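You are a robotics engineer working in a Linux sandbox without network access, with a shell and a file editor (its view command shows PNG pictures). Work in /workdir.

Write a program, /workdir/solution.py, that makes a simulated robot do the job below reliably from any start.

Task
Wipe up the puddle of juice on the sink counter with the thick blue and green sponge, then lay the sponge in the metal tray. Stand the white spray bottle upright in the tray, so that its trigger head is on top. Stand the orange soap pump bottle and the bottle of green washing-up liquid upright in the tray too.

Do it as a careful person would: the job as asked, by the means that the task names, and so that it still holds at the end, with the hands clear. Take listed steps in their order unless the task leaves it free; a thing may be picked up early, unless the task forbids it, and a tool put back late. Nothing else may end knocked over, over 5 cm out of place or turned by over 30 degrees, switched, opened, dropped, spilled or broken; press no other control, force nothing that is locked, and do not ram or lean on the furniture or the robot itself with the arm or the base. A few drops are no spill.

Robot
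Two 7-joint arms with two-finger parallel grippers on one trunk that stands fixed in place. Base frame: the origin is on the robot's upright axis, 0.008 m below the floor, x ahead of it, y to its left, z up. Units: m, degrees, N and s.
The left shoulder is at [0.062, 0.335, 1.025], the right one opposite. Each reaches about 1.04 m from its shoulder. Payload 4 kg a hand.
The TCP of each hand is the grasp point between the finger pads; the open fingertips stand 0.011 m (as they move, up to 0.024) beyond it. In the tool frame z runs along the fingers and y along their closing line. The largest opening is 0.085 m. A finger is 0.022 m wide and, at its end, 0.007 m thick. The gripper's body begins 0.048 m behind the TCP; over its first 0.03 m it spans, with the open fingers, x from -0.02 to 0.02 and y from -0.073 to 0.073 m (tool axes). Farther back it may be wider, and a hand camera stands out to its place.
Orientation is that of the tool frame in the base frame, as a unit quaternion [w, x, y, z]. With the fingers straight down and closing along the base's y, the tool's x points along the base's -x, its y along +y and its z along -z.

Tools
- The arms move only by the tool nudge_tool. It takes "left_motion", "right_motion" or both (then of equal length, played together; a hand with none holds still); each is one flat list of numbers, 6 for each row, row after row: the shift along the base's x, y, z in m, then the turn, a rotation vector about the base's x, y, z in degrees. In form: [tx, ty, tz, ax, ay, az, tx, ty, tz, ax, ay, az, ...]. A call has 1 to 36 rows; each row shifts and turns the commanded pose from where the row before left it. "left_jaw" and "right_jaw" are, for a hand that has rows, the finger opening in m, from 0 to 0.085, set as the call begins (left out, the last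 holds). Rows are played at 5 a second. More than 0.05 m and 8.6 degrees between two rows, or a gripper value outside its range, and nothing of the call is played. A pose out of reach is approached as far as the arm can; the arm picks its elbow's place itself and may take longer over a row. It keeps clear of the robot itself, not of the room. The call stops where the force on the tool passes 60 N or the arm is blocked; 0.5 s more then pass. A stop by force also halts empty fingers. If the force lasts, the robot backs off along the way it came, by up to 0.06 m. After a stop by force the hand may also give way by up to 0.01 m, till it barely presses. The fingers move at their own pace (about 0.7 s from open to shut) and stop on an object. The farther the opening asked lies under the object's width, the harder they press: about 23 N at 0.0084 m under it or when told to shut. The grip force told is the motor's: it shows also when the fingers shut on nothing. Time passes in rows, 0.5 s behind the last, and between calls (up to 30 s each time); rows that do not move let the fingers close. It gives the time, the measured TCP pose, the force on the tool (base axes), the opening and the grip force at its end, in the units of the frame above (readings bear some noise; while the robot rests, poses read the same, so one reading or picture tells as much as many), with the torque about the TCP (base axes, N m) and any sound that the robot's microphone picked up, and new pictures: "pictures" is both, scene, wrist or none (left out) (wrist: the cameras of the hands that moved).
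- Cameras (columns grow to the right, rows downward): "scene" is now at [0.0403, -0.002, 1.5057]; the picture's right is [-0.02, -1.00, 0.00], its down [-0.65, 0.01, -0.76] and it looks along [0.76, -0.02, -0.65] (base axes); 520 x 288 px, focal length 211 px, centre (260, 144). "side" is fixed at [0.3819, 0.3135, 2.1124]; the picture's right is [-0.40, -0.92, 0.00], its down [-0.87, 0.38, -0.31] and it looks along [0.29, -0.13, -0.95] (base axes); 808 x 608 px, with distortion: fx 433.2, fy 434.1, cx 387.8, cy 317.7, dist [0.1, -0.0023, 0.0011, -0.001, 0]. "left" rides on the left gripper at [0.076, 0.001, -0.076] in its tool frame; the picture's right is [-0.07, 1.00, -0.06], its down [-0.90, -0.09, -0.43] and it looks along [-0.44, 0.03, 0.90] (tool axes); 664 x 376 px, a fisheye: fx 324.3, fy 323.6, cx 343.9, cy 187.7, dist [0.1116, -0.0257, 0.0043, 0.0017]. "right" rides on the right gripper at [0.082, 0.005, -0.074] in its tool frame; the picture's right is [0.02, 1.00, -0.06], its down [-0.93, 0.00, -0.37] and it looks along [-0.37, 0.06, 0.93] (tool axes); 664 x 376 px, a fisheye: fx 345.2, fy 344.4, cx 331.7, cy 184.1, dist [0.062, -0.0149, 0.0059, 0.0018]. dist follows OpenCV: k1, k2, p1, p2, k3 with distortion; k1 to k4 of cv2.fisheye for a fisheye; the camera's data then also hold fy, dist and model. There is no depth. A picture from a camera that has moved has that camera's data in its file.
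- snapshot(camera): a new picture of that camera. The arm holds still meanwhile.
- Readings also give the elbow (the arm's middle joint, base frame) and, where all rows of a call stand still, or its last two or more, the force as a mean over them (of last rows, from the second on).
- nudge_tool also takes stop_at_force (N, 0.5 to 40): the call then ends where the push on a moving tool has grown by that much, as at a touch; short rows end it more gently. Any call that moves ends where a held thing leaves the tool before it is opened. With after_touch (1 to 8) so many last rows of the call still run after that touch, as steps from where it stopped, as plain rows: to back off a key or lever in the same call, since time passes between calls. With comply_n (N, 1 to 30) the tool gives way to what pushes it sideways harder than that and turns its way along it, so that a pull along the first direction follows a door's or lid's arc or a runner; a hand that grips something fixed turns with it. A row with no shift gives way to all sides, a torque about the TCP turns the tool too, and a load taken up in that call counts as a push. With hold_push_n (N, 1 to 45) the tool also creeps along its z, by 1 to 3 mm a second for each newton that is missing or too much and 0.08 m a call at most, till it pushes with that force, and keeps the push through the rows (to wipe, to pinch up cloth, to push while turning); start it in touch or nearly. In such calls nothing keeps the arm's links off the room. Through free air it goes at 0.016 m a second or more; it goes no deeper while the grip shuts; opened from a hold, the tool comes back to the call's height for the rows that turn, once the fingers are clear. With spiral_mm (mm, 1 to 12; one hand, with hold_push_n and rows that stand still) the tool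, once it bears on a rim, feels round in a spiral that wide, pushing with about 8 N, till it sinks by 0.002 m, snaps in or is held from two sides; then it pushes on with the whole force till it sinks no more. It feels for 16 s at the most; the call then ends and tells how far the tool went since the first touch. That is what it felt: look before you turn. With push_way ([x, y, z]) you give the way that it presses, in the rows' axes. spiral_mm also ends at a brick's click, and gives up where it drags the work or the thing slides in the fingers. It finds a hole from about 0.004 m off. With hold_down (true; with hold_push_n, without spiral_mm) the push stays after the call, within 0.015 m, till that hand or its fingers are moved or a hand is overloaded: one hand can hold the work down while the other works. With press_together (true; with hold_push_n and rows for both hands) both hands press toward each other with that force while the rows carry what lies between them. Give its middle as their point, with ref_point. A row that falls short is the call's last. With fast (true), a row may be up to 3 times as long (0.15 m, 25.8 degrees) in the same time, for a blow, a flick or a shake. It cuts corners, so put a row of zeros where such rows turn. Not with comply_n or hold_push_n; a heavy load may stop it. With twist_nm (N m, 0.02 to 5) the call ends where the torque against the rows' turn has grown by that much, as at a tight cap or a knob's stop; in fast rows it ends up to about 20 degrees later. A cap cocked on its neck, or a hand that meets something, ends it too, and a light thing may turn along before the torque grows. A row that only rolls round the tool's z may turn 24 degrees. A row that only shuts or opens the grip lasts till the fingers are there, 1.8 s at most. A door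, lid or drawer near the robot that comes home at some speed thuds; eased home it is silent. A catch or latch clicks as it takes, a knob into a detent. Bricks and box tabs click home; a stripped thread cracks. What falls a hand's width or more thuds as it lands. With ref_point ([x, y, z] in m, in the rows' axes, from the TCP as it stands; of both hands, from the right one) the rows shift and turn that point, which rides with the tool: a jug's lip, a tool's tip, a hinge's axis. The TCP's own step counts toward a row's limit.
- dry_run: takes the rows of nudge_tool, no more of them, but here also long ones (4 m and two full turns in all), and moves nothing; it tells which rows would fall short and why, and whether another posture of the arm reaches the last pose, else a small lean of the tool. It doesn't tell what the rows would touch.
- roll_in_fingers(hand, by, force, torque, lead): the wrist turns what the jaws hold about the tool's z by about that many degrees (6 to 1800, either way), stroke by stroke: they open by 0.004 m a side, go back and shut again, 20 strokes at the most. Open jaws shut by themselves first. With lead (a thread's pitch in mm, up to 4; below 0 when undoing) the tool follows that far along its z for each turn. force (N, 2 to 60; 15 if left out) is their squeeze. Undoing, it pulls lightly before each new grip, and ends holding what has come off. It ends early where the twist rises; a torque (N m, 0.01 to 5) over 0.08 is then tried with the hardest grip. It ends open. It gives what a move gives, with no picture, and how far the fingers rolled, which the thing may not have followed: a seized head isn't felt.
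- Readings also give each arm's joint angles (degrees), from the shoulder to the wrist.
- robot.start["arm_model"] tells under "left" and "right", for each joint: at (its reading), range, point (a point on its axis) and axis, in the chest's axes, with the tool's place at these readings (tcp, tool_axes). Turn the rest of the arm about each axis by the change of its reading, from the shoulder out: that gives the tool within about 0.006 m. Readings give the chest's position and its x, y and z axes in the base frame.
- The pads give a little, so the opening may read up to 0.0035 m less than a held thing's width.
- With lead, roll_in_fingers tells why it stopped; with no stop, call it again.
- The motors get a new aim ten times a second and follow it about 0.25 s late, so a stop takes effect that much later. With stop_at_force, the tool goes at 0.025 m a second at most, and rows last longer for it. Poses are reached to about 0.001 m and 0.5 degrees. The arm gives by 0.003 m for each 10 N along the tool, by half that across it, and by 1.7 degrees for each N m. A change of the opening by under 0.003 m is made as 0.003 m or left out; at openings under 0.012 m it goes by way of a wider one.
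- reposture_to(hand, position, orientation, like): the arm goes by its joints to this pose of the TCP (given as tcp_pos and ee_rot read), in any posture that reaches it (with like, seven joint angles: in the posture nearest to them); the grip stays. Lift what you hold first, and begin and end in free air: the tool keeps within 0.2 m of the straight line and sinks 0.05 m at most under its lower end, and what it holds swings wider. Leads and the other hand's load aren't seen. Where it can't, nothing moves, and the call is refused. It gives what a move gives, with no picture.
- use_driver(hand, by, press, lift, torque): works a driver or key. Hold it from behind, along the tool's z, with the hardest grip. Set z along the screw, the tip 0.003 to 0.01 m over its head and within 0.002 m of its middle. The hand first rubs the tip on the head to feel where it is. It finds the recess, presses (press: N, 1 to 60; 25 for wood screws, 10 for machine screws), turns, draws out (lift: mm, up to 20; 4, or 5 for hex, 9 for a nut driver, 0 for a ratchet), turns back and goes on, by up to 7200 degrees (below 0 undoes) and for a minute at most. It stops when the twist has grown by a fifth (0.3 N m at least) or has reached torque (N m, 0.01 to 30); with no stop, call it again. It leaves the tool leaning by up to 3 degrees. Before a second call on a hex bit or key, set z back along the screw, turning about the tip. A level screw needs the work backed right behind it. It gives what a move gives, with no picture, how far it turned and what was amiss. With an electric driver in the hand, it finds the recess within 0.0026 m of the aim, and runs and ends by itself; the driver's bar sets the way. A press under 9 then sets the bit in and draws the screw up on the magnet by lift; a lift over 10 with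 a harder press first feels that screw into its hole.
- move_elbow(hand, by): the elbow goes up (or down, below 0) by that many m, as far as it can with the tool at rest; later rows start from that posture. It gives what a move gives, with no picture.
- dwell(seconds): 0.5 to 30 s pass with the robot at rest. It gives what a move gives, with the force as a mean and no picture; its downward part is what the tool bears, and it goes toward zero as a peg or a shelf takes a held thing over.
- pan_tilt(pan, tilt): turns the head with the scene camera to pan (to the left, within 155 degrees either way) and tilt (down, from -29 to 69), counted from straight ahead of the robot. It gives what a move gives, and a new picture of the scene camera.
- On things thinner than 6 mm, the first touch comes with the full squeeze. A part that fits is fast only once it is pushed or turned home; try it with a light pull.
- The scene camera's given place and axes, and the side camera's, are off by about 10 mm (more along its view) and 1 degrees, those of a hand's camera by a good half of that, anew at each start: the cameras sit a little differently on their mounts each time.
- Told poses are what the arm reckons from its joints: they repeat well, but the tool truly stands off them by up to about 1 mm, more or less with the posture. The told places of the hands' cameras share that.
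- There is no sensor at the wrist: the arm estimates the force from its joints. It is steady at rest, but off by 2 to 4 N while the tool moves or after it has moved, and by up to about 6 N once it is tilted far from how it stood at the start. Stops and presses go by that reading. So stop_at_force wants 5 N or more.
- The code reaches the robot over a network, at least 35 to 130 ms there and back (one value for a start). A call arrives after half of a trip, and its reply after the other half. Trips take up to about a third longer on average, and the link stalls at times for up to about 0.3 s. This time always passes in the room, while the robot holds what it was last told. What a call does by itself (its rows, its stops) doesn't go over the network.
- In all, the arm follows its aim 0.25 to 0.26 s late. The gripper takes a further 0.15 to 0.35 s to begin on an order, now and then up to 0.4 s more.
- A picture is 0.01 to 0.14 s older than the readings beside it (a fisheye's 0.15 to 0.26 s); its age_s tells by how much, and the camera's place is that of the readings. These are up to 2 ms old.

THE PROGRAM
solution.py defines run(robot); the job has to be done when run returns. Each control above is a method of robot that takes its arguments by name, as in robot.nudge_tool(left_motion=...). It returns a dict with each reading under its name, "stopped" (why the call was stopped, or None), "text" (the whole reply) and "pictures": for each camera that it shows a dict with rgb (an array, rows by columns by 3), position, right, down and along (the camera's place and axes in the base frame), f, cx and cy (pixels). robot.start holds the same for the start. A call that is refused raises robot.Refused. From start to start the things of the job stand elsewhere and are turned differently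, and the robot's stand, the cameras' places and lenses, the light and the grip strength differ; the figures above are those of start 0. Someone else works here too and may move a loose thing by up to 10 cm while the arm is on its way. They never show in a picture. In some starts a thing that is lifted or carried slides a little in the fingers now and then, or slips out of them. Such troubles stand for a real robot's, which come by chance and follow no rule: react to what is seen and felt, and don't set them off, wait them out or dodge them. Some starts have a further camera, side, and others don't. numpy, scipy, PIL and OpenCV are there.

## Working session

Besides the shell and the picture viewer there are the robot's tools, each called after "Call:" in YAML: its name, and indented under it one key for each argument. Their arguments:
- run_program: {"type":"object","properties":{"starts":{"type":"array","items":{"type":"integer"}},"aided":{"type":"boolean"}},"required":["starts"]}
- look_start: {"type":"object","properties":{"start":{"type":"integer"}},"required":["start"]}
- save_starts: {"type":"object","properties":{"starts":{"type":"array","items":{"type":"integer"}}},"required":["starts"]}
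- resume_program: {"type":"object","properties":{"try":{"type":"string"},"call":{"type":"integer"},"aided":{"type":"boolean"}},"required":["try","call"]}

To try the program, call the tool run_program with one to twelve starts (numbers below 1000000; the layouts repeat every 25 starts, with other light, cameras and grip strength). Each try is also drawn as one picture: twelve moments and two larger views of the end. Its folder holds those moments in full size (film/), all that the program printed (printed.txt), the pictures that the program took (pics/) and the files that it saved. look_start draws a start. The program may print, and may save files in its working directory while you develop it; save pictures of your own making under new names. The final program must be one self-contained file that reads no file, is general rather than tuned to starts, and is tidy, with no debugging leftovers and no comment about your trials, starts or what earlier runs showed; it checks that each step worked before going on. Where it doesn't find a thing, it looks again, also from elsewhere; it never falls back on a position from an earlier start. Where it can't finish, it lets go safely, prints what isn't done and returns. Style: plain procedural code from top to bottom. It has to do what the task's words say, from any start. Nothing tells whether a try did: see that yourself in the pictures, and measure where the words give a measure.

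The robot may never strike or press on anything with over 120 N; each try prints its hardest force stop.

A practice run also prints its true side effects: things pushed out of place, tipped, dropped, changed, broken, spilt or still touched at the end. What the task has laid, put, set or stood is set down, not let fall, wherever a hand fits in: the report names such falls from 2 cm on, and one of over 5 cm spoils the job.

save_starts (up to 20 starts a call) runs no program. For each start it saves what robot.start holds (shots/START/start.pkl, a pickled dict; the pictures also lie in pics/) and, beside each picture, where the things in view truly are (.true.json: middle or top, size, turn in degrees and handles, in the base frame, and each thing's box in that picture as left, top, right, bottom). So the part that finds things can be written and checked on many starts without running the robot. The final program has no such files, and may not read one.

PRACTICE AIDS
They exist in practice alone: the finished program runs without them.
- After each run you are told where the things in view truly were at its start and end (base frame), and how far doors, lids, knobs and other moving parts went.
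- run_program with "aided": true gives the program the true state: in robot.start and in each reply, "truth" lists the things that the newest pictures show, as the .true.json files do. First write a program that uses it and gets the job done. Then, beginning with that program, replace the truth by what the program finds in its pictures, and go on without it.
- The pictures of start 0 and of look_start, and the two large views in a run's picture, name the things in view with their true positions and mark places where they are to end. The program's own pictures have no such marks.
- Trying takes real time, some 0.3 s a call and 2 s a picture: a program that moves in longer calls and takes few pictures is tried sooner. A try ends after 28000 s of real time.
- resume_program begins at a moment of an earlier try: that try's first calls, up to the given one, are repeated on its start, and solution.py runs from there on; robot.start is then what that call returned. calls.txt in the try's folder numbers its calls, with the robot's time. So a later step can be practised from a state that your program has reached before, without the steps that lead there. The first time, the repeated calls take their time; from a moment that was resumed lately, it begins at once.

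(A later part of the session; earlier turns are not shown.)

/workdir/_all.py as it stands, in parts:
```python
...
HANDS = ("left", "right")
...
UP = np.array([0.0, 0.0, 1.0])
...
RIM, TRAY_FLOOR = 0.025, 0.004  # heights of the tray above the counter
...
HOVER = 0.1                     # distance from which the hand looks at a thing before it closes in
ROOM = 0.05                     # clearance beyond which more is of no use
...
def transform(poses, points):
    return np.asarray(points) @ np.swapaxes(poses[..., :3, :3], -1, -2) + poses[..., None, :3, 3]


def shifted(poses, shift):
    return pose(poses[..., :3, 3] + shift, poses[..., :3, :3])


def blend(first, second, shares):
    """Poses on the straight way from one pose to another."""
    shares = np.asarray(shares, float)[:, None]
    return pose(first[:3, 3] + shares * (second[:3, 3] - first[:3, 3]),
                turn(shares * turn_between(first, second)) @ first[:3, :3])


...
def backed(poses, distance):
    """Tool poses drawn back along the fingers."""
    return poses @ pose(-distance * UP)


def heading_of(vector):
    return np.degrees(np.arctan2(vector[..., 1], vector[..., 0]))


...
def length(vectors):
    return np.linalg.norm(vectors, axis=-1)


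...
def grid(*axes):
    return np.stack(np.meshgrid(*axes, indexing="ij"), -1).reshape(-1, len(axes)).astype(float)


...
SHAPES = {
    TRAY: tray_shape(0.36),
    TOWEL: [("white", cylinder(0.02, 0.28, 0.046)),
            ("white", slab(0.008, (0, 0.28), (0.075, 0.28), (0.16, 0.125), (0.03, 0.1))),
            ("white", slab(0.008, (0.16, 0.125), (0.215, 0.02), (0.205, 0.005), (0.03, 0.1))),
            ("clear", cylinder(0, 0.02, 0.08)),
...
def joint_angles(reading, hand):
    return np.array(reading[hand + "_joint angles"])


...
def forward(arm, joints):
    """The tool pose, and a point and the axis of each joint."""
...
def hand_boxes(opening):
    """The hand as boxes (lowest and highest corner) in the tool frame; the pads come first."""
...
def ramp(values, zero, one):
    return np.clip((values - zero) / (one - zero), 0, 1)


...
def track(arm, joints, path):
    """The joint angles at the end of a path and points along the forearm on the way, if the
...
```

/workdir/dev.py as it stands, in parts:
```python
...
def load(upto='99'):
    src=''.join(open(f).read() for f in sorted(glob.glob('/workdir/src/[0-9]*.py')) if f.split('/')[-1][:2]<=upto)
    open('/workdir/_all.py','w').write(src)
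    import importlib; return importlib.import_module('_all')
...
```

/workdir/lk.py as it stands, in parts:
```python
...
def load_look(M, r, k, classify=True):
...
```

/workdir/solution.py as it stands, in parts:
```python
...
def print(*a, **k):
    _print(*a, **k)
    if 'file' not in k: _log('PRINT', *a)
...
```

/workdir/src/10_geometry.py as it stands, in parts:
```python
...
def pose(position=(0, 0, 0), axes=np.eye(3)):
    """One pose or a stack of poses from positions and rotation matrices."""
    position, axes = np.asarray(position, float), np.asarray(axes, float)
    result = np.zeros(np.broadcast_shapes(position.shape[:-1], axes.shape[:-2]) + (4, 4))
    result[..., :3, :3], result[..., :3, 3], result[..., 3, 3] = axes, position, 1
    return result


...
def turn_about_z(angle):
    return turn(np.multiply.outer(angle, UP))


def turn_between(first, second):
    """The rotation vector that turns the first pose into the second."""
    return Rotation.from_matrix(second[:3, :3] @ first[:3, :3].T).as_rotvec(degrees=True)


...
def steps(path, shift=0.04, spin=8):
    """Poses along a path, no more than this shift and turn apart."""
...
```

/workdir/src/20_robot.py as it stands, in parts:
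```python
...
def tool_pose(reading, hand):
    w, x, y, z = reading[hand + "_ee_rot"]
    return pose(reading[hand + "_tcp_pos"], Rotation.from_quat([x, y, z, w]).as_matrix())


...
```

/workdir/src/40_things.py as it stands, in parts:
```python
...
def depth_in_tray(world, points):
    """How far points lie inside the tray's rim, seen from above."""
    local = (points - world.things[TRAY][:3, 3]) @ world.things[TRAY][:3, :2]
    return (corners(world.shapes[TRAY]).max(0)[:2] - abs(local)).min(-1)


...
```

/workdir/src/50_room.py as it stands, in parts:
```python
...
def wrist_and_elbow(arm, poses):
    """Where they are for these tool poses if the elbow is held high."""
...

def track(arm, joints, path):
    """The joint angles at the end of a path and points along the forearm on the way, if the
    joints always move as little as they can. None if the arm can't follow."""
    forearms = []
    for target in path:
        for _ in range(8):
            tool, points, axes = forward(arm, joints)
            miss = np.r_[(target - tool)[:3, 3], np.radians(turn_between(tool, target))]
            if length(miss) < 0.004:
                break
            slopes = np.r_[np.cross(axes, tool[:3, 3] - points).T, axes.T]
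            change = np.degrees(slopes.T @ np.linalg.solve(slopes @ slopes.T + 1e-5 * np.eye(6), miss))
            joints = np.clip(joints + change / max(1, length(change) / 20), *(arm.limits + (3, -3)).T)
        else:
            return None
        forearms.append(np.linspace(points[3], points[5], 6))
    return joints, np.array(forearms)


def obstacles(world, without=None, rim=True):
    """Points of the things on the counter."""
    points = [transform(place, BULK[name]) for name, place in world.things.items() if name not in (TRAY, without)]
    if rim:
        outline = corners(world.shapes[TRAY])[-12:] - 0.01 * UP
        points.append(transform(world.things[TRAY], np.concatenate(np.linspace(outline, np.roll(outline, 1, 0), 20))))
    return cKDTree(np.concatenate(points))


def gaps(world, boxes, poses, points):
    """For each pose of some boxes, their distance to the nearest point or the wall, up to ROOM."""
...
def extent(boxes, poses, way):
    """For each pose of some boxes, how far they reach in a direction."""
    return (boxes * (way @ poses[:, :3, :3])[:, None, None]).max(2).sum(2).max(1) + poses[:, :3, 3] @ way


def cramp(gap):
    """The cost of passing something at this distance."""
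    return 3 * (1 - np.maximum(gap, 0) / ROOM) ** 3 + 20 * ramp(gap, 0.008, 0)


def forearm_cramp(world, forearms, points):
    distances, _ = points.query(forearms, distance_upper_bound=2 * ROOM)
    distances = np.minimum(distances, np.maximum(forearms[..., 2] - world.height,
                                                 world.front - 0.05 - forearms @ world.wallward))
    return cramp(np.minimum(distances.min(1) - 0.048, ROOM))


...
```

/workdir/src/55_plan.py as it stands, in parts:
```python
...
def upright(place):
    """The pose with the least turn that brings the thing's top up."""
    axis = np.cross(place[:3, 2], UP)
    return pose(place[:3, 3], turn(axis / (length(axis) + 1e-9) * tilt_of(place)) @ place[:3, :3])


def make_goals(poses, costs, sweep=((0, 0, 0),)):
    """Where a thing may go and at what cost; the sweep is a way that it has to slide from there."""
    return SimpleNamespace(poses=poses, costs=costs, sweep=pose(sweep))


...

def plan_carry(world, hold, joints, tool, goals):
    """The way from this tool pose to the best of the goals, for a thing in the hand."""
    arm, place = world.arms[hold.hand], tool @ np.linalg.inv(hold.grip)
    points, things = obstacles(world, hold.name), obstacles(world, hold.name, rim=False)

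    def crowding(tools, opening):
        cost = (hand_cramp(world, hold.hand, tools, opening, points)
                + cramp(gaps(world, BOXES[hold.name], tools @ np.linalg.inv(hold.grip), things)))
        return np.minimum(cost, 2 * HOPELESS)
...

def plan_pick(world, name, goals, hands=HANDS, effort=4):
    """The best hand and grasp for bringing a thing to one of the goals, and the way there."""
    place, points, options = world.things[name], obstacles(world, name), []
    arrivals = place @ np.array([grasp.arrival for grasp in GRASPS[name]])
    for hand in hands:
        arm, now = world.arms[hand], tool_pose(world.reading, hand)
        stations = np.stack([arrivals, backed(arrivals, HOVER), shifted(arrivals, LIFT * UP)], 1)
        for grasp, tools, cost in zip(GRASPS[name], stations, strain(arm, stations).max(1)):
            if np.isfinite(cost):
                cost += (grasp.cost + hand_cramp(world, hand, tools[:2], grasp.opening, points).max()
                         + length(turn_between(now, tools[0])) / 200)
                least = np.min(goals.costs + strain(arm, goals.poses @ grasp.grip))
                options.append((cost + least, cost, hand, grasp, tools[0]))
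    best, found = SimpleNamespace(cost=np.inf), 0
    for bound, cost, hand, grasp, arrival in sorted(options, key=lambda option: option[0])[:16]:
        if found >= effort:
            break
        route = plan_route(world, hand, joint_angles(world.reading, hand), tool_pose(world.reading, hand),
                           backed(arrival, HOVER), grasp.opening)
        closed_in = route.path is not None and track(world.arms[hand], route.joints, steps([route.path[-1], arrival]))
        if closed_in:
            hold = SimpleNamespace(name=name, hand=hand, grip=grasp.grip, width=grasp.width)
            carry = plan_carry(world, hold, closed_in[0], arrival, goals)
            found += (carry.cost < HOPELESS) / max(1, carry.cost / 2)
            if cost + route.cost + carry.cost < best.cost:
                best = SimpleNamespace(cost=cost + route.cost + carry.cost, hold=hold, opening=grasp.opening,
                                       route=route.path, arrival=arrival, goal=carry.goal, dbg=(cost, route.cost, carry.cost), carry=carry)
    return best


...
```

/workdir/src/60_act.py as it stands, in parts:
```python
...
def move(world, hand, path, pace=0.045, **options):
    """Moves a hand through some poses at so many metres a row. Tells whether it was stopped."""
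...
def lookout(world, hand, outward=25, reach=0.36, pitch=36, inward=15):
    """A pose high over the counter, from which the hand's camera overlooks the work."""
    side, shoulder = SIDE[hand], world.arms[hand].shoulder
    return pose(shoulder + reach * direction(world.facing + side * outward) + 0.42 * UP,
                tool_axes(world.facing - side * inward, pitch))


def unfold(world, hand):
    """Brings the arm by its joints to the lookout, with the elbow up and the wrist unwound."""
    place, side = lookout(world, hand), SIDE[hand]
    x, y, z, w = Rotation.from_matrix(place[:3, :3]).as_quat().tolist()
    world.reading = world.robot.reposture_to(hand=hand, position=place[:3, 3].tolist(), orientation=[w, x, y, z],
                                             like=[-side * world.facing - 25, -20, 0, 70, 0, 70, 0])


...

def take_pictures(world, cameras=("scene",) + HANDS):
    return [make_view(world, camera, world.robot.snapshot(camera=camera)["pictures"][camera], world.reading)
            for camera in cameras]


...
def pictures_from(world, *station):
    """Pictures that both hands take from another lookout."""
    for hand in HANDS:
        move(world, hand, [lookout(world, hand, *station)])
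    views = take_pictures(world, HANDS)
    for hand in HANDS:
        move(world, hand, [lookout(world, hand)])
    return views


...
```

```bash
cd /workdir && grep -v "reloc True" runs/010_start3/log.txt | awk '$1>163 && $1<243' | cut -c1-330 | grep -v "LOOK" | sed -n '1,16p;36,60p'; echo; grep -v "reloc True" runs/010_start1/log.txt | awk '$1>62 && $1<100' | cut -c1-220
```

```text
 163.8 #118 nudge l 1 {'left_jaw': 0.044} [0.6337, 0.3944, 0.9606] F [1.2, -0.5, 2.7] w 0.0455 6.9 q [0, 33, 12, 78, -9, 59, -165]   
 166.5 #119 nudge l 10  [0.6145, 0.2779, 1.0017] F [2.4, 1.3, -1.5] w 0.0451 5.3 q [8, 28, 7, 77, -6, 64, -165]    T:spon [0.618, 0.277, 0.979] yNone tNone
 166.5   INHAND sponge at [0.615, 0.278, 0.976] yaw -15 tilt 2 ERR [-3, 1, -3] q 0.88 | before  at [0.616, 0.277, 0.986] yaw -15 tilt 0 ERR [-2, 0, 7]
 166.5   find  soap b at [0.946, 0.186, 0.995] yaw -158 tilt 0 ERR [5, 12, -1] dyaw 74 truetilt 0 q 0.35
 166.5   find {'upset': True} soap b at [0.946, 0.186, 0.995] yaw -158 tilt 0 ERR [5, 12, -1] dyaw 74 truetilt 0 q 0.35
 166.5   reloc False soap b at [0.939, 0.179, 0.995] yaw -1 tilt 0 ERR [-2, 5, -1] dyaw 51 truetilt 0
 169.1 #123 nudge l 4  [0.6165, 0.2766, 1.0127] F [0.2, -0.8, -1.2] w 0.0451 5.3 q [9, 29, 8, 74, -5, 67, -166]    T:spon [0.62, 0.276, 0.991] yNone tNone
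 172.7 #124 nudge l 18 {'stop_at_force': 6} [0.617, 0.2768, 0.9633] F [0.4, 0.9, 1.4] w 0.0455 6.3 q [10, 31, 8, 80, -5, 59, -165] row 15 (left hand): FORCE; the commanded pose now lies on the row's line, as far along as the tool got   T:spon [0.621, 0.276, 0.944] yNone tNone
 178.5 #125 nudge l 26 {'hold_push_n': 8} [0.6246, 0.3047, 0.9548] F [3.4, 3.6, 7.8] w 0.0455 8.1 q [10, 32, 12, 80, -8, 58, -161]    T:spon [0.629, 0.306, 0.943] yNone tNone
 180.0 #126 nudge l 4  [0.6232, 0.3009, 1.0148] F [1.2, 0.5, -2.2] w 0.0451 5.5 q [10, 30, 13, 73, -8, 69, -161]    T:spon [0.626, 0.3, 0.993] yNone tNone
 180.0   INHAND sponge at [0.623, 0.301, 0.991] yaw -15 tilt 2 ERR [-3, 1, -2] q 0.85 | before  at [0.623, 0.302, 0.99] yaw -15 tilt 0 ERR [-3, 2, -3]
 180.0   find  soap b at [0.946, 0.186, 0.995] yaw 14 tilt 0 ERR [5, 12, -1] dyaw 66 truetilt 0 q 0.44
 180.0   find {'upset': True} soap b at [0.946, 0.182, 0.995] yaw 180 tilt 0 ERR [5, 8, -1] dyaw 52 truetilt 0 q 0.44
 180.0   reloc False soap b at [0.939, 0.179, 0.995] yaw -1 tilt 0 ERR [-2, 5, -1] dyaw 51 truetilt 0
 180.0 PRINT Trouble: there is no safe way to carry the sponge
 184.5 #130 nudge l 13 {'stop_at_force': 8} [0.6227, 0.3012, 0.9695] F [-0.4, -0.3, -0.1] w 0.0451 5.2 q [10, 31, 13, 78, -9, 61, -160]    T:spon [0.626, 0.3, 0.948] yNone tNone
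 224.2   INHAND sponge at [0.581, 0.198, 0.978] yaw -14 tilt 1 ERR [-2, 1, -3] q 0.83 | before  at [0.58, 0.197, 0.986] yaw -15 tilt 0 ERR [-3, 0, 5]
 224.2   find  soap b at [0.943, 0.185, 0.995] yaw 11 tilt 0 ERR [2, 11, -1] dyaw 63 truetilt 0 q 0.40
 224.2   find {'upset': True} soap b at [0.945, 0.186, 0.995] yaw 22 tilt 0 ERR [4, 12, -1] dyaw 74 truetilt 0 q 0.39
 224.2   reloc False soap b at [0.942, 0.177, 0.995] yaw -14 tilt 0 ERR [1, 3, -1] dyaw 38 truetilt 0
 229.0 #167 nudge l 15  [0.4891, -0.0066, 1.0118] F [0.9, 1.4, 0.3] w 0.0451 5.3 q [88, 55, 101, 90, -62, 81, -155]    T:spon [0.494, -0.009, 0.992] yNone tNone
 229.0   INHAND sponge at [0.493, -0.007, 0.987] yaw -16 tilt 0 ERR [-1, 2, -4] q 0.82 | before  at [0.492, -0.006, 0.988] yaw -16 tilt 0 ERR [-2, 3, -3]
 229.0   find  soap b at [0.941, 0.182, 0.995] yaw 22 tilt 0 ERR [0, 8, -1] dyaw 74 truetilt 0 q 0.36
 229.0   find {'upset': True} soap b at [0.938, 0.183, 0.995] yaw 40 tilt 0 ERR [-3, 9, -1] dyaw -88 truetilt 0 q 0.35
 229.0   reloc False soap b at [0.942, 0.177, 0.995] yaw -14 tilt 0 ERR [1, 3, -1] dyaw 38 truetilt 0
 231.6 #171 nudge l 4  [0.4888, -0.0062, 1.012] F [0.9, 1.1, -1.0] w 0.0451 5.4 q [88, 55, 101, 90, -62, 81, -154]   
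 235.1 #172 nudge l 17 {'stop_at_force': 6} [0.4888, -0.0062, 0.966] F [-0.5, -1.9, 0.3] w 0.0451 6.9 q [89, 59, 99, 96, -67, 76, -151] row 15 (left hand): FORCE; the commanded pose now lies on the row's line, as far along as the tool got   T:spon [0.494, -0.008, 0.949] yNone tNone
 235.1   INHAND sponge at [0.5, -0.004, 0.938] yaw -15 tilt 2 ERR [6, 4, -11] q 0.71 | before  at [0.493, -0.007, 0.941] yaw -16 tilt 0 ERR [-1, 1, -8]
 235.1   find  soap b at [0.933, 0.176, 0.995] yaw 40 tilt 0 ERR [-8, 2, -1] dyaw -88 truetilt 0 q 0.39
 235.1   find {'upset': True} soap b at [0.935, 0.179, 0.995] yaw -140 tilt 0 ERR [-6, 5, -1] dyaw -88 truetilt 0 q 0.38
 235.1   reloc False soap b at [0.942, 0.177, 0.995] yaw -14 tilt 0 ERR [1, 3, -1] dyaw 38 truetilt 0
 237.6 #176 nudge l 1 {'left_jaw': 0.0791} [0.4891, -0.0061, 0.9653] F [0.2, -0.1, -1.3] w 0.0795 0.0 q [89, 59, 99, 96, -67, 76, -151]   
 239.4 #177 nudge l 6  [0.4603, 0.0014, 1.0449] F [1.5, 0.5, -0.9] w 0.0792 0.0 q [93, 52, 106, 91, -59, 83, -155]   
 241.5 #178 nudge l 30  [0.4605, 0.0022, 1.2867] F [1.1, 0.5, -2.1] w 0.0792 0.0 q [74, 38, 110, 39, -61, 117, -175]  [('left hand out of reach, approached as far as the arm can', 'row 6 (row 6: joint 6, 7 at its end (1 is at the shoulder); short by 0.009 m and 0.0 degrees)')] 
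 241.5 PICK spray bottle right az 0 pitch 30 h 0.256 skew 0 cost 1.3

  62.1 #29 nudge r 18 {'stop_at_force': 6} [0.7221, -0.254, 0.942] F [-3.9, -0.3, 1.4] w 0.0461 6.6 q [-23, 44, -48, 86, 51, 35, -27] row 15 (right hand): FORCE; the commanded pose now lies on the row's line, as far alon
  68.0 #30 nudge r 26 {'hold_push_n': 8} [0.7145, -0.2239, 0.9361] F [-5.7, 5.3, 7.5] w 0.0464 8.0 q [-17, 41, -42, 88, 47, 31, -29]    T:spon [0.72, -0.221, 0.927] yNone tNone
  69.4 #31 nudge r 4  [0.7139, -0.23, 0.9952] F [-3.3, 0.2, -1.3] w 0.0461 5.6 q [-20, 38, -47, 83, 41, 40, -22]    T:spon [0.72, -0.228, 0.977] yNone tNone
  69.4 LOOK 5 
  69.4   INHAND sponge at [0.725, -0.228, 0.978] yaw 15 tilt 0 ERR [5, 1, 0] q 0.93 | before  at [0.724, -0.227, 0.979] yaw 15 tilt 0 ERR [4, 2, 1]
  69.4   reloc False soap b at [0.811, -0.471, 0.979] yaw 104 tilt 0 ERR [0, 1, -2] dyaw 5 truetilt 0
  69.4   reloc False washin at [0.827, -0.61, 1.012] yaw -84 tilt 0 ERR [3, 1, -1] dyaw 6 truetilt 0
  72.6 #35 nudge r 9  [0.6314, -0.2474, 0.9903] F [-2.2, -1.2, -2.8] w 0.0461 5.7 q [-42, 41, -68, 94, 36, 39, 5]    T:spon [0.637, -0.244, 0.973] yNone tNone
  72.6 LOOK 6 
  72.6   INHAND sponge at [0.64, -0.242, 0.976] yaw 38 tilt 0 ERR [3, 2, 3] q 0.92 | before  at [0.64, -0.241, 0.973] yaw 38 tilt 0 ERR [3, 3, 0]
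  72.6   reloc False soap b at [0.811, -0.471, 0.979] yaw 104 tilt 0 ERR [0, 1, -2] dyaw 5 truetilt 0
  72.6   reloc False washin at [0.827, -0.61, 1.012] yaw -84 tilt 0 ERR [3, 1, -1] dyaw 6 truetilt 0
  76.5 #39 nudge r 13  [0.4709, -0.2962, 0.9873] F [-1.7, 1.2, -2.1] w 0.0461 6.0 q [-69, 51, -93, 108, 32, 54, 38]    T:spon [0.474, -0.29, 0.97] yNone tNone T:spra [0.229, -0.599, 1.048] y-2.0 t5
  76.5 LOOK 7 
  76.5   INHAND sponge at [0.475, -0.286, 0.971] yaw 68 tilt 0 ERR [1, 4, 1] q 0.93 | before  at [0.475, -0.287, 0.973] yaw 68 tilt 0 ERR [1, 3, 3]
  76.5   find  spray  at [0.23, -0.61, 1.045] yaw -170 tilt 0 ERR [1, -11, -3] dyaw 12 truetilt 5 q 0.72
  79.0 #43 nudge r 4  [0.4727, -0.2956, 0.9882] F [-1.8, 1.8, -4.3] w 0.0461 5.7 q [-69, 52, -93, 107, 32, 55, 39]   
  82.3 #44 nudge r 17 {'stop_at_force': 6} [0.4732, -0.2968, 0.9471] F [-2.8, 1.7, -0.5] w 0.0461 6.5 q [-68, 54, -89, 111, 37, 49, 38] row 14 (right hand): FORCE; the commanded pose now lies on the row's line, as far al
  82.3 LOOK 8 
  82.3   INHAND sponge at [0.477, -0.286, 0.932] yaw 69 tilt 4 ERR [1, 4, 0] q 0.89 | before  at [0.478, -0.287, 0.931] yaw 68 tilt 0 ERR [2, 3, -1]
  84.4 #48 nudge r 1 {'right_jaw': 0.0801} [0.4724, -0.2972, 0.9458] F [-3.1, 1.7, -2.0] w 0.08 0.1 q [-68, 54, -88, 111, 37, 49, 38]  [('the right upper arm leant on something, up to 20 N', '')]  T:spon [0.474, -0.292, 
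  86.2 #49 nudge r 6  [0.4558, -0.3381, 1.0169] F [-3.0, 2.5, -3.5] w 0.08 0.1 q [-76, 52, -98, 104, 30, 62, 43]  [('the right upper arm leant on something, up to 21 N', '')]  T:spra [0.229, -0.589, 1.047] y-1.0 t0
  89.8 #50 nudge r 15  [0.2655, -0.6256, 1.4459] F [-2.7, 1.4, -1.6] w 0.08 0.0 q [-144, 33, -134, 56, 21, 89, 13]   
  90.9 #51 nudge r 1 {'right_jaw': 0.085} [0.2649, -0.6265, 1.4457] F [-2.1, 2.1, -1.0] w 0.0851 0.1 q [-144, 32, -134, 56, 21, 89, 13]   
  99.9 #52 repos r 0  [0.2646, -0.6257, 1.4449] F [-2.1, 0.7, 0.5] w 0.0851 0.1 q [-33, -8, 50, 59, -44, 99, 51]   
  99.9 LOOK 9 
  99.9   find  spray  at [0.229, -0.588, 1.045] yaw 180 tilt 0 ERR [0, 0, -2] dyaw 1 truetilt 0 q 0.75
  99.9 PICK spray bottle right az 180 pitch 60 h 0.259 skew 0 cost 1.8
```

```bash
cd /workdir && grep -v "reloc True" runs/010_start6/log.txt | awk '$1>80 && $1<125' | cut -c1-260
```

```text
  80.7 #55 nudge l 1 {'left_jaw': 0.085} [0.4167, 0.3748, 1.4446] F [1.2, 1.1, -1.7] w 0.0852 0.1 q [57, -23, 53, 59, -8, 88, 30]   
  83.5 #56 repos l 0  [0.4173, 0.3757, 1.4447] F [0.0, -1.0, -3.2] w 0.0848 0.0 q [10, -7, 47, 59, -45, 99, 52]   
  83.5 LOOK 10 
  83.5 PICK spray bottle right az 45 pitch 8 h 0.197 skew 0 cost 2.6
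  92.6 #60 nudge r 14 {'right_jaw': 0.075} [0.5178, -0.7471, 1.1264] F [0.0, -0.2, -0.7] w 0.0751 0.1 q [-161, -83, -70, 79, -27, 49, -54]   
  92.6 LOOK 11 
  95.1 #64 nudge r 8  [0.4941, -0.8302, 1.1161] F [-1.1, 0.6, -1.6] w 0.0751 0.1 q [-170, -82, -73, 78, -30, 42, -53]   
  96.9 #65 nudge r 6 {'stop_at_force': 12} [0.4883, -0.8491, 1.113] F [-1.6, -0.7, -0.9] w 0.0751 0.1 q [-172, -82, -74, 77, -30, 40, -52]   
  96.9 LOOK 12 
  98.9 #69 nudge r 1 {'right_jaw': 0.0} [0.4884, -0.8491, 1.113] F [-1.3, -0.8, -1.1] w 0.0296 41.7 q [-172, -82, -74, 77, -30, 40, -52]   
  98.9 PRINT Trouble: there is no safe way to carry the spray bottle
 100.2 #70 nudge r 13 {'stop_at_force': 8} [0.4885, -0.849, 1.113] F [-1.7, -0.8, -0.9] w 0.0296 41.6 q [-172, -82, -74, 77, -30, 40, -53] row 3 (right hand): FORCE; the commanded pose now lies on the row's line, as far along as the tool got  
 101.5 #71 nudge r 1 {'right_jaw': 0.0636} [0.4885, -0.849, 1.113] F [-1.4, -0.5, -1.2] w 0.064 0.0 q [-172, -82, -74, 77, -30, 40, -53]   
 103.3 #72 nudge r 6  [0.51, -0.7673, 1.124] F [-1.2, -0.4, 0.6] w 0.064 0.0 q [-163, -83, -71, 78, -27, 48, -54]   
 108.0 #73 nudge r 15  [0.3234, -0.5747, 1.4456] F [1.6, -0.6, 0.0] w 0.064 0.1 q [-29, -7, 45, 58, -46, 100, 53]   
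 109.9 #74 nudge r 1 {'right_jaw': 0.085} [0.3245, -0.5747, 1.4447] F [1.8, -0.5, -0.1] w 0.0852 0.0 q [-29, -7, 45, 59, -46, 100, 53]   
 110.9 #75 repos r 0  [0.3245, -0.5739, 1.4448] F [0.8, -0.3, -0.7] w 0.0852 0.2 q [-23, -7, 48, 59, -44, 99, 52]   
 110.9 LOOK 13 
 110.9 PICK spray bottle right az 45 pitch 8 h 0.197 skew 0 cost 2.6
 119.5 #79 nudge r 14 {'right_jaw': 0.075} [0.5196, -0.7478, 1.126] F [-0.6, -0.8, -0.7] w 0.0751 0.1 q [-161, -82, -71, 79, -25, 48, -55]   
 119.5 LOOK 14 
 122.0 #83 nudge r 8  [0.4935, -0.8311, 1.116] F [0.1, -0.1, -0.8] w 0.0751 0.1 q [-170, -82, -74, 77, -27, 42, -54]   
 123.8 #84 nudge r 6 {'stop_at_force': 12} [0.4881, -0.8503, 1.1131] F [-0.5, -1.1, -1.4] w 0.0751 0.0 q [-172, -82, -75, 76, -28, 41, -54]   
 123.8 LOOK 15 
```

```bash
cd /workdir && cat src/10_geometry.py src/15_shapes.py src/20_robot.py > solution.py && cat >> solution.py <<'EOF'
def rows(poses):
    return [float(value) for first, second in zip(poses, poses[1:])
            for value in (*(second - first)[:3, 3], *turn_between(first, second))]
def run(robot):
    def show(tag, r):
        print(tag, r['clock'], r['right_tcp_pos'], r['right_ee_rot'], np.int32(r['right_joint angles']).tolist(), r['right_elbow'], r['right_force'], r['stopped'], [(k, r[k]) for k in r if k not in robot.start and k != 'taken' and 'allow' not in k])
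        return r
    r = show('start', robot.start)
    print(robot.start.get('arm_model', {}).get('right', {}).get('range'))
    r = show('elbow', robot.move_elbow(hand='right', by=0.3)); print(r['text'][:300])
    r = show('elbow', robot.move_elbow(hand='right', by=0.3))
    p = tool_pose(r, 'right')
    for d, a in (((-0.08, -0.02, 0), 23), ((-0.16, -0.05, 0), 30), ((0.1, 0.2, 0.05), -20)):
        q = pose(p[:3, 3] + d, turn_about_z(a) @ p[:3, :3])
        r = show('move', robot.nudge_tool(right_motion=rows(steps([p, q], 0.025, 5)) + [0.0] * 6))
        r = show('elbow', robot.move_elbow(hand='right', by=0.3)); p = q
    for by in (0.005, -0.02, 0.01, 0.5, 1.0):
        try: show('elbow %s' % by, robot.move_elbow(hand='right', by=by))
        except robot.Refused as e: print(by, e)
EOF
```

```text
(no output)
```

Call:
resume_program:
  try: "010_start1"
  call: 31
  aided: true

```text
start 1: the program ran to its end; ended at 87 s after 13 calls; force stops 0; side effects: sponge is still touched; picture: runs/011_start1/film.png
truly, at the start (base frame, m): sponge middle [0.74, 0.042, 0.929]; baking tray middle [0.494, -0.377, 0.924], turned 128.0 degrees; spray bottle middle [0.231, -0.588, 1.046], turned -8.0 degrees; hand soap bottle middle [0.811, -0.472, 0.981], turned 99.0 degrees; washing-up liquid bottle middle [0.824, -0.611, 1.013], turned -90.0 degrees; spray bottle trigger middle [0.195, -0.583, 1.137], turned to -0.0 degrees (shut 0.0, open 20.0)
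truly, at the end (base frame, m): sponge middle [0.579, -0.095, 1.027]; baking tray middle [0.494, -0.377, 0.924], turned 128.0 degrees; spray bottle middle [0.231, -0.588, 1.046], turned -8.0 degrees; hand soap bottle middle [0.811, -0.472, 0.981], turned 99.0 degrees; washing-up liquid bottle middle [0.824, -0.611, 1.013], turned -90.0 degrees; hand soap pump middle [0.816, -0.475, 1.076], slid to -0.0 (shut 0.0, open 0.012)
truly, parts that move: spray bottle trigger turns from 0 (shut) to 20 (open) degrees: -0 at the start, -0 to -0 on the way, -0 at the end; hand soap pump slides from 0 (shut) to 12 (open) mm: -0 at the start, -0 to -0 on the way, -0 at the end
3] None []
[[-175.0, 175.0], [-126.0, 126.0], [-175.0, 175.0], [2.0, 145.0], [-175.0, 175.0], [-117.0, 117.0], [-175.0, 175.0]]
elbow 71.3 [0.7142, -0.23, 0.9953] [-0.037, 0.953, 0.124, 0.275] [-7, 32, -22, 83, 14, 34, -3] [0.281, -0.365, 1.3811] [-3.5, -0.1, -1.0] None [('right hand out of reach, approached as far as the arm can', 'row 1')]
clock: 71.3
left_tcp_pos: [0.418, 0.2967, 1.445]
left_ee_rot: [0.173, 0.821, -0.346, 0.42]
left_force: [0.9, -2.9, -3.5]
left_moment: [-0.17, -0.21, 0.33]
left_width: 0.0851
left_grip_force: 0.0
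left_joint angles: [22.4, -7.5, 47.8, 59.2, -45.4, 99.6, 53.0]
left_elbow: [0.0159, 0.356, 1.4429]
right_
elbow 72.8 [0.7141, -0.2301, 0.9953] [-0.037, 0.953, 0.124, 0.275] [1, 30, -7, 84, 0, 33, 8] [0.2741, -0.3289, 1.3868] [-3.3, -0.7, -0.4] None [('right hand out of reach, approached as far as the arm can', 'row 1')]
move 74.7 [0.6344, -0.25, 0.9957] [-0.09, 0.909, 0.31, 0.264] [-23, 26, -29, 94, -10, 35, 43] [0.23, -0.4091, 1.4011] [-1.7, 0.5, -0.9] None []
elbow 76.0 [0.6346, -0.2499, 0.9947] [-0.091, 0.909, 0.311, 0.263] [-14, 25, -17, 95, -20, 36, 52] [0.229, -0.381, 1.4071] [-2.2, 1.7, -1.3] None [('right hand out of reach, approached as far as the arm can', 'row 1')]
move 78.2 [0.4739, -0.2998, 0.9954] [-0.157, 0.797, 0.536, 0.23] [-43, 18, -30, 107, -28, 55, 98] [0.1491, -0.423, 1.4263] [-2.1, 1.3, -2.5] None []
elbow 79.2 [0.4742, -0.2997, 0.9953] [-0.157, 0.797, 0.536, 0.23] [-43, 18, -30, 107, -28, 55, 98] [0.149, -0.4232, 1.4251] [-2.2, 1.4, -2.4] None [('right hand out of reach, approached as far as the arm can', 'row 1')]
move 82.0 [0.574, -0.0993, 1.0452] [-0.114, 0.878, 0.391, 0.251] [-2, 19, -23, 93, -12, 40, 37] [0.198, -0.3409, 1.422] [-3.2, 1.1, -2.1] None []
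elbow 83.0 [0.5738, -0.0996, 1.0452] [-0.114, 0.878, 0.392, 0.251] [-2, 19, -23, 93, -12, 40, 37] [0.1968, -0.3411, 1.4219] [-3.3, 1.1, -2.1] None [('right hand out of reach, approached as far as the arm can', 'row 1')]
elbow 0.005 83.9 [0.5738, -0.0996, 1.0451] [-0.114, 0.878, 0.392, 0.251] [-2, 19, -23, 93, -12, 40, 37] [0.1968, -0.3411, 1.4219] [-3.2, 0.9, -2.3] None []
elbow -0.02 85.8 [0.5742, -0.1002, 1.0451] [-0.113, 0.878, 0.391, 0.252] [-20, 25, -50, 93, 9, 40, 19] [0.223, -0.3981, 1.407] [-2.2, 1.3, -3.7] None []
elbow 0.01 87.0 [0.5741, -0.1, 1.0452] [-0.114, 0.877, 0.392, 0.252] [-17, 24, -46, 93, 5, 40, 23] [0.2171, -0.387, 1.4109] [-2.0, 1.4, -3.9] None []
0.5 0.5 is not a number from -0.4 to 0.4
1.0 1.0 is not a number from -0.4 to 0.4
```

```bash
cd /workdir && cat > t21.py <<'EOF'
import lk, dev, numpy as np
M = dev.load()
import glob,pickle
lk.run_dir = lambda r: '/workdir/runs/' + r
w, vs, t = lk.load_look(M, '010_start1', 5, False)
arm = w.arms['right']
seq = [([1, 30, -7, 84, 0, 33, 8], [-23, 26, -29, 94, -10, 35, 43]), ([-14, 25, -17, 95, -20, 36, 52], [-43, 18, -30, 107, -28, 55, 98]), ([-43, 18, -30, 107, -28, 55, 98], [-2, 19, -23, 93, -12, 40, 37]),
 ([-20, 38, -47, 83, 41, 40, -22], [-42, 41, -68, 94, 36, 39, 5]), ([-42, 41, -68, 94, 36, 39, 5], [-69, 51, -93, 108, 32, 54, 38]), ([-23, -7, 48, 59, -44, 99, 52], [-161, -82, -71, 79, -25, 48, -55])]
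for a, b in seq:
    a, b = np.array(a, float), np.array(b, float)
    r = M.track(arm, a, M.steps([M.forward(arm, a)[0], M.forward(arm, b)[0]]))
    print(a, b, None if r is None else np.round(r[0]))
for h in M.HANDS: print(w.arms[h].signs, w.arms[h].shoulder, w.arms[h].upper, w.arms[h].fore, w.arms[h].hand, np.round(M.forward(w.arms[h], np.zeros(7))[2],2).tolist(), np.round(M.forward(w.arms[h], np.zeros(7))[0],3).tolist())
EOF
python3 t21.py
```

```text
[ 1. 30. -7. 84.  0. 33.  8.] [-23.  26. -29.  94. -10.  35.  43.] [-23.  26. -29.  94. -10.  35.  43.]
[-14.  25. -17.  95. -20.  36.  52.] [-43.  18. -30. 107. -28.  55.  98.] [-44.  18. -31. 107. -28.  55.  98.]
[-43.  18. -30. 107. -28.  55.  98.] [ -2.  19. -23.  93. -12.  40.  37.] [ -2.  19. -23.  93. -12.  40.  37.]
[-20.  38. -47.  83.  41.  40. -22.] [-42.  41. -68.  94.  36.  39.   5.] [-42.  40. -67.  94.  35.  39.   6.]
[-42.  41. -68.  94.  36.  39.   5.] [-69.  51. -93. 108.  32.  54.  38.] [-69.  51. -93. 108.  32.  54.  38.]
[-23.  -7.  48.  59. -44.  99.  52.] [-161.  -82.  -71.   79.  -25.   48.  -55.] [-159.  -70.  -90.   79.    7.   45.  -77.]
[-1.  1.  1.  1.  1.  1.  1.] [0.06   0.3301 1.0248] 0.4207582140368258 0.31434934234442924 0.30950024344741056 [[0.0, 0.0, -1.0], [-0.0, 1.0, 0.0], [-0.0, -0.0, 1.0], [0.0, 1.0, 0.0], [0.0, 0.0, 1.0], [0.0, 1.0, -0.0], [-0.0, 0.0, 1.0]] [[-1.0, -0.0, -0.0, 0.06], [0.0, -1.0, 0.0, 0.329], [-0.0, 0.0, 1.0, 2.069], [0.0, 0.0, 0.0, 1.0]]
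[ 1.  1. -1.  1. -1.  1. -1.] [ 0.06   -0.3299  1.0248] 0.42078048087677056 0.31440674988220696 0.3095002346188904 [[0.0, 0.0, 1.0], [-0.0, 1.0, 0.0], [0.0, 0.0, -1.0], [-0.0, 1.0, 0.0], [0.0, 0.0, -1.0], [-0.0, 1.0, 0.0], [0.0, -0.0, -1.0]] [[-1.0, 0.0, -0.0, 0.06], [-0.0, -1.0, 0.0, -0.329], [-0.0, 0.0, 1.0, 2.069], [0.0, 0.0, 0.0, 1.0]]
```

```bash
cd /workdir && cp -r src src_v1 && python3 - <<'EOF'
p='src/50_room.py'; s=open(p).read()
a=s.index('def track('); b=s.index('def obstacles(')
s=s[:a]+'''def limbs(shoulder, wrist, elbow):
    """Points along the upper arm and the forearm."""
    return np.concatenate([np.linspace((shoulder + elbow) / 2, elbow, 4, axis=-2), np.linspace(elbow, wrist, 6, axis=-2)], -2)


def track(arm, joints, path):
    """The joint angles at the end of a path and points along the arm on the way, if the joints
    always move as little as they can and the elbow is kept up. None if the arm can't follow."""
    limits, passed = arm.limits + (4, -4), []
    limits[2] = -35, 35
    for target in path:
        for _ in range(12):
            tool, points, axes = forward(arm, joints)
            miss = np.r_[(target - tool)[:3, 3], np.radians(turn_between(tool, target))]
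            if length(miss) < 0.004:
                break
            slopes = np.r_[np.cross(axes, tool[:3, 3] - points).T, axes.T]
            change = np.degrees(slopes.T @ np.linalg.solve(slopes @ slopes.T + 1e-5 * np.eye(6), miss))
            if abs(joints[2]) >= limits[2, 1] and change[2] * joints[2] > 0:
                slopes[:, 2] = 0
                change = np.degrees(slopes.T @ np.linalg.solve(slopes @ slopes.T + 1e-5 * np.eye(6), miss))
            joints = np.clip(joints + change / max(1, length(change) / 20), *limits.T)
        else:
            return None
        passed.append(limbs(*points[[1, 5, 3]]))
    return joints, np.array(passed)


'''+s[b:]
a=s.index('def forearm_cramp(')
s=s[:a]+'''def arm_cramp(world, arm_points, points):
    distances, _ = points.query(arm_points, distance_upper_bound=2 * ROOM)
    distances = np.minimum(distances, np.maximum(arm_points[..., 2] - world.height,
                                                 world.front - 0.05 - arm_points @ world.wallward))
    return cramp(np.minimum(distances.min(1) - 0.05, ROOM))


def hand_cramp(world, hand, poses, opening, points):
    """The cost of having the hand and arm at these poses; infinite if they meet the counter."""
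    arm, boxes = world.arms[hand], hand_boxes(opening)
    cost = (cramp(gaps(world, boxes, poses, points))
            + arm_cramp(world, limbs(arm.shoulder, *wrist_and_elbow(arm, poses)), points))
    return np.where(-extent(boxes, poses, -UP) > world.height + 0.001, cost, np.inf)


def best_path(world, hand, joints, paths, cost_along, points):
    """The cheapest of these paths that the arm can follow, with its cost and last joint angles."""
    options = []
    for path in map(steps, paths):
        costs = cost_along(path)
        options.append((costs.max() + costs.mean() + length(np.diff(path[:, :3, 3], axis=0)).sum(), path))
    best = SimpleNamespace(cost=np.inf, path=None, joints=joints)
    for cost, path in sorted(options, key=lambda option: option[0]):
        tracked = cost < best.cost and track(world.arms[hand], joints, path)
        if tracked:
            cost += arm_cramp(world, tracked[1], points).max() + ramp(abs(tracked[0][::2]).max(), 120, 175)
            if cost < best.cost:
                best = SimpleNamespace(cost=cost, path=path, joints=tracked[0])
    return best


def ready_joints(arm, place):
    """A posture high over the things that faces a tool pose, with the elbow up and the wrist unwound."""
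    inward = arm.signs[0] * heading_of(wrist_and_elbow(arm, place)[0] - arm.shoulder)
    return np.array([min(inward, 45), 5, 0, 45, 0, 85, 0])


def plan_route(world, hand, place, opening, joints=None):
    """A way for the empty hand from high up to a pose among the things, or, given its joint
    angles there, the way back up."""
    arm, points = world.arms[hand], obstacles(world)
    top = forward(arm, ready_joints(arm, place))[0]
    vias = [place, backed(place, 0.08)]
    for height in (0.1, 0.25):
        reach = wrist_and_elbow(arm, place)[0] + height * UP - arm.shoulder
        vias.append(shifted(place, height * UP - max(1 - (arm.upper + arm.fore - 0.03) / length(reach), 0) * reach))
    if joints is None:
        joints, paths = ready_joints(arm, place), [[top, via, place] for via in vias]
    else:
        paths = [[place, via, pose(top[:3, 3], end[:3, :3])] for end in blend(top, place, (0, 0.5, 1)) for via in vias]
    return best_path(world, hand, joints, paths, lambda path: hand_cramp(world, hand, path, opening, points), points)
'''
open(p,'w').write(s)

p='src/55_plan.py'; s=open(p).read()
s=s.replace('''        arm, now = world.arms[hand], tool_pose(world.reading, hand)
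        stations''','''        arm = world.arms[hand]
        stations''')
s=s.replace('''+ length(turn_between(now, tools[0])) / 200)''','''+ length(turn_between(forward(arm, ready_joints(arm, tools[1]))[0], tools[0])) / 200)''')
s=s.replace('''        route = plan_route(world, hand, joint_angles(world.reading, hand), tool_pose(world.reading, hand),
                           backed(arrival, HOVER), grasp.opening)
''','''        route = plan_route(world, hand, backed(arrival, HOVER), grasp.opening)
''')
s=s.replace("def plan_pick(world, name, goals, hands=HANDS, effort=4):","def plan_pick(world, name, goals, effort=4):").replace("    for hand in hands:\n","    for hand in HANDS:\n")
s=s.replace('''def plan_carry(''','''def spare_goals(world, name):
    """Upright poses on free and level ground near a thing, for setting it down in between."""
    place = upright(world.things[name])
    table = grid(*[np.arange(-0.16, 0.17, 0.04)] * 2, (-40, 0, 40))
    poses = pose(np.c_[place[:2, 3] + table[:, :2], np.full(len(table), world.height)],
                 turn_about_z(table[:, 2]) @ place[:3, :3])
    inside = depth_in_tray(world, transform(poses, SHAPES[name][0][1]))
    depth = poses[:, :3, 3] @ world.wallward - world.front
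    clear = np.minimum(np.maximum(inside.min(1), -inside.max(1)) - 0.01, depth)
    poses[:, 2, 3] += TRAY_FLOOR * (inside[:, 0] > 0)
    return make_goals(poses, cramp(np.minimum(clear, ROOM)) + 10 * (clear < 0) + 8 * length(table[:, :2]))


def plan_carry(''')
open(p,'w').write(s)

p='src/60_act.py'; s=open(p).read()
a=s.index('def unfold('); b=s.index('def take_pictures(')
s=s[:a]+'''def raise_elbow(world, hand):
    """Lifts the elbow if it has sunk sideways."""
    highest = wrist_and_elbow(world.arms[hand], tool_pose(world.reading, hand))[1]
    if world.reading[hand + "_elbow"][2] < highest[2] - 0.012:
        world.reading = world.robot.move_elbow(hand=hand, by=0.3)


def swing(world, hand, place):
    """Brings an empty hand from one pose high over the things to another, if possible by its
    joints, so that the elbow ends up high and the wrist unwound."""
    x, y, z, w = Rotation.from_matrix(place[:3, :3]).as_quat().tolist()
    try:
        world.reading = world.robot.reposture_to(hand=hand, position=place[:3, 3].tolist(), orientation=[w, x, y, z],
                                                 like=ready_joints(world.arms[hand], place).tolist())
    except world.robot.Refused:
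        move(world, hand, [place])


def park(world, hand):
    """Takes an empty hand back to its lookout."""
    now, goal = tool_pose(world.reading, hand), lookout(world, hand)
    if length((goal - now)[:3, 3]) > 0.02:
        route = plan_route(world, hand, now, world.reading[hand + "_width"], joint_angles(world.reading, hand))
        move(world, hand, [shifted(now, 0.2 * UP), pose(goal[:3, 3], now[:3, :3])] if route.path is None else route.path)
        if tool_pose(world.reading, hand)[2, 3] > world.height + 0.36:
            swing(world, hand, goal)


'''+s[b:]
s=s.replace("        unfold(world, hand)\n","        swing(world, hand, lookout(world, hand))\n")
open(p,'w').write(s)
EOF
cat t16.py
```

```text
from dev import *; M=load(); from _all import *
W=pickle.load(open('worlds.pkl','rb')); S=list(map(int,sys.argv[1:]))
def desc(p):
    if not np.isfinite(p.cost): return 'NONE'
    g=p.hold.grip; return '%s %s az%4.0f p%2.0f h%.3f %.1f(%.1f %.1f %.1f)'%(p.hold.name[:4],p.hold.hand[0],heading_of(g[:3,2]+g[:3,0]*1e-3),np.degrees(np.arcsin(-g[2,2])),g[2,3],p.cost,*p.dbg)
for s,o in surveys():
    if s not in S: continue
    w=W[s]; w.reading=o[2]; t=time.time(); line=f'{s:2d}'
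    left=[SPONGE,SPRAY,SOAP,LIQUID]
    while left:
        names=left[:1] if len(left)>2 else left
        try: n,c=choose_corner(w,names,left if len(left)<4 else [SPRAY])
        except RuntimeError as e: line+=' | FAIL '+names[0]; left.remove(names[0]); continue
        p=plan_pick(w,n,tray_goals(w,n,[c])); w.things[n]=p.goal; left.remove(n); line+=' | '+desc(p)
    print(line,round(time.time()-t),flush=True)
```

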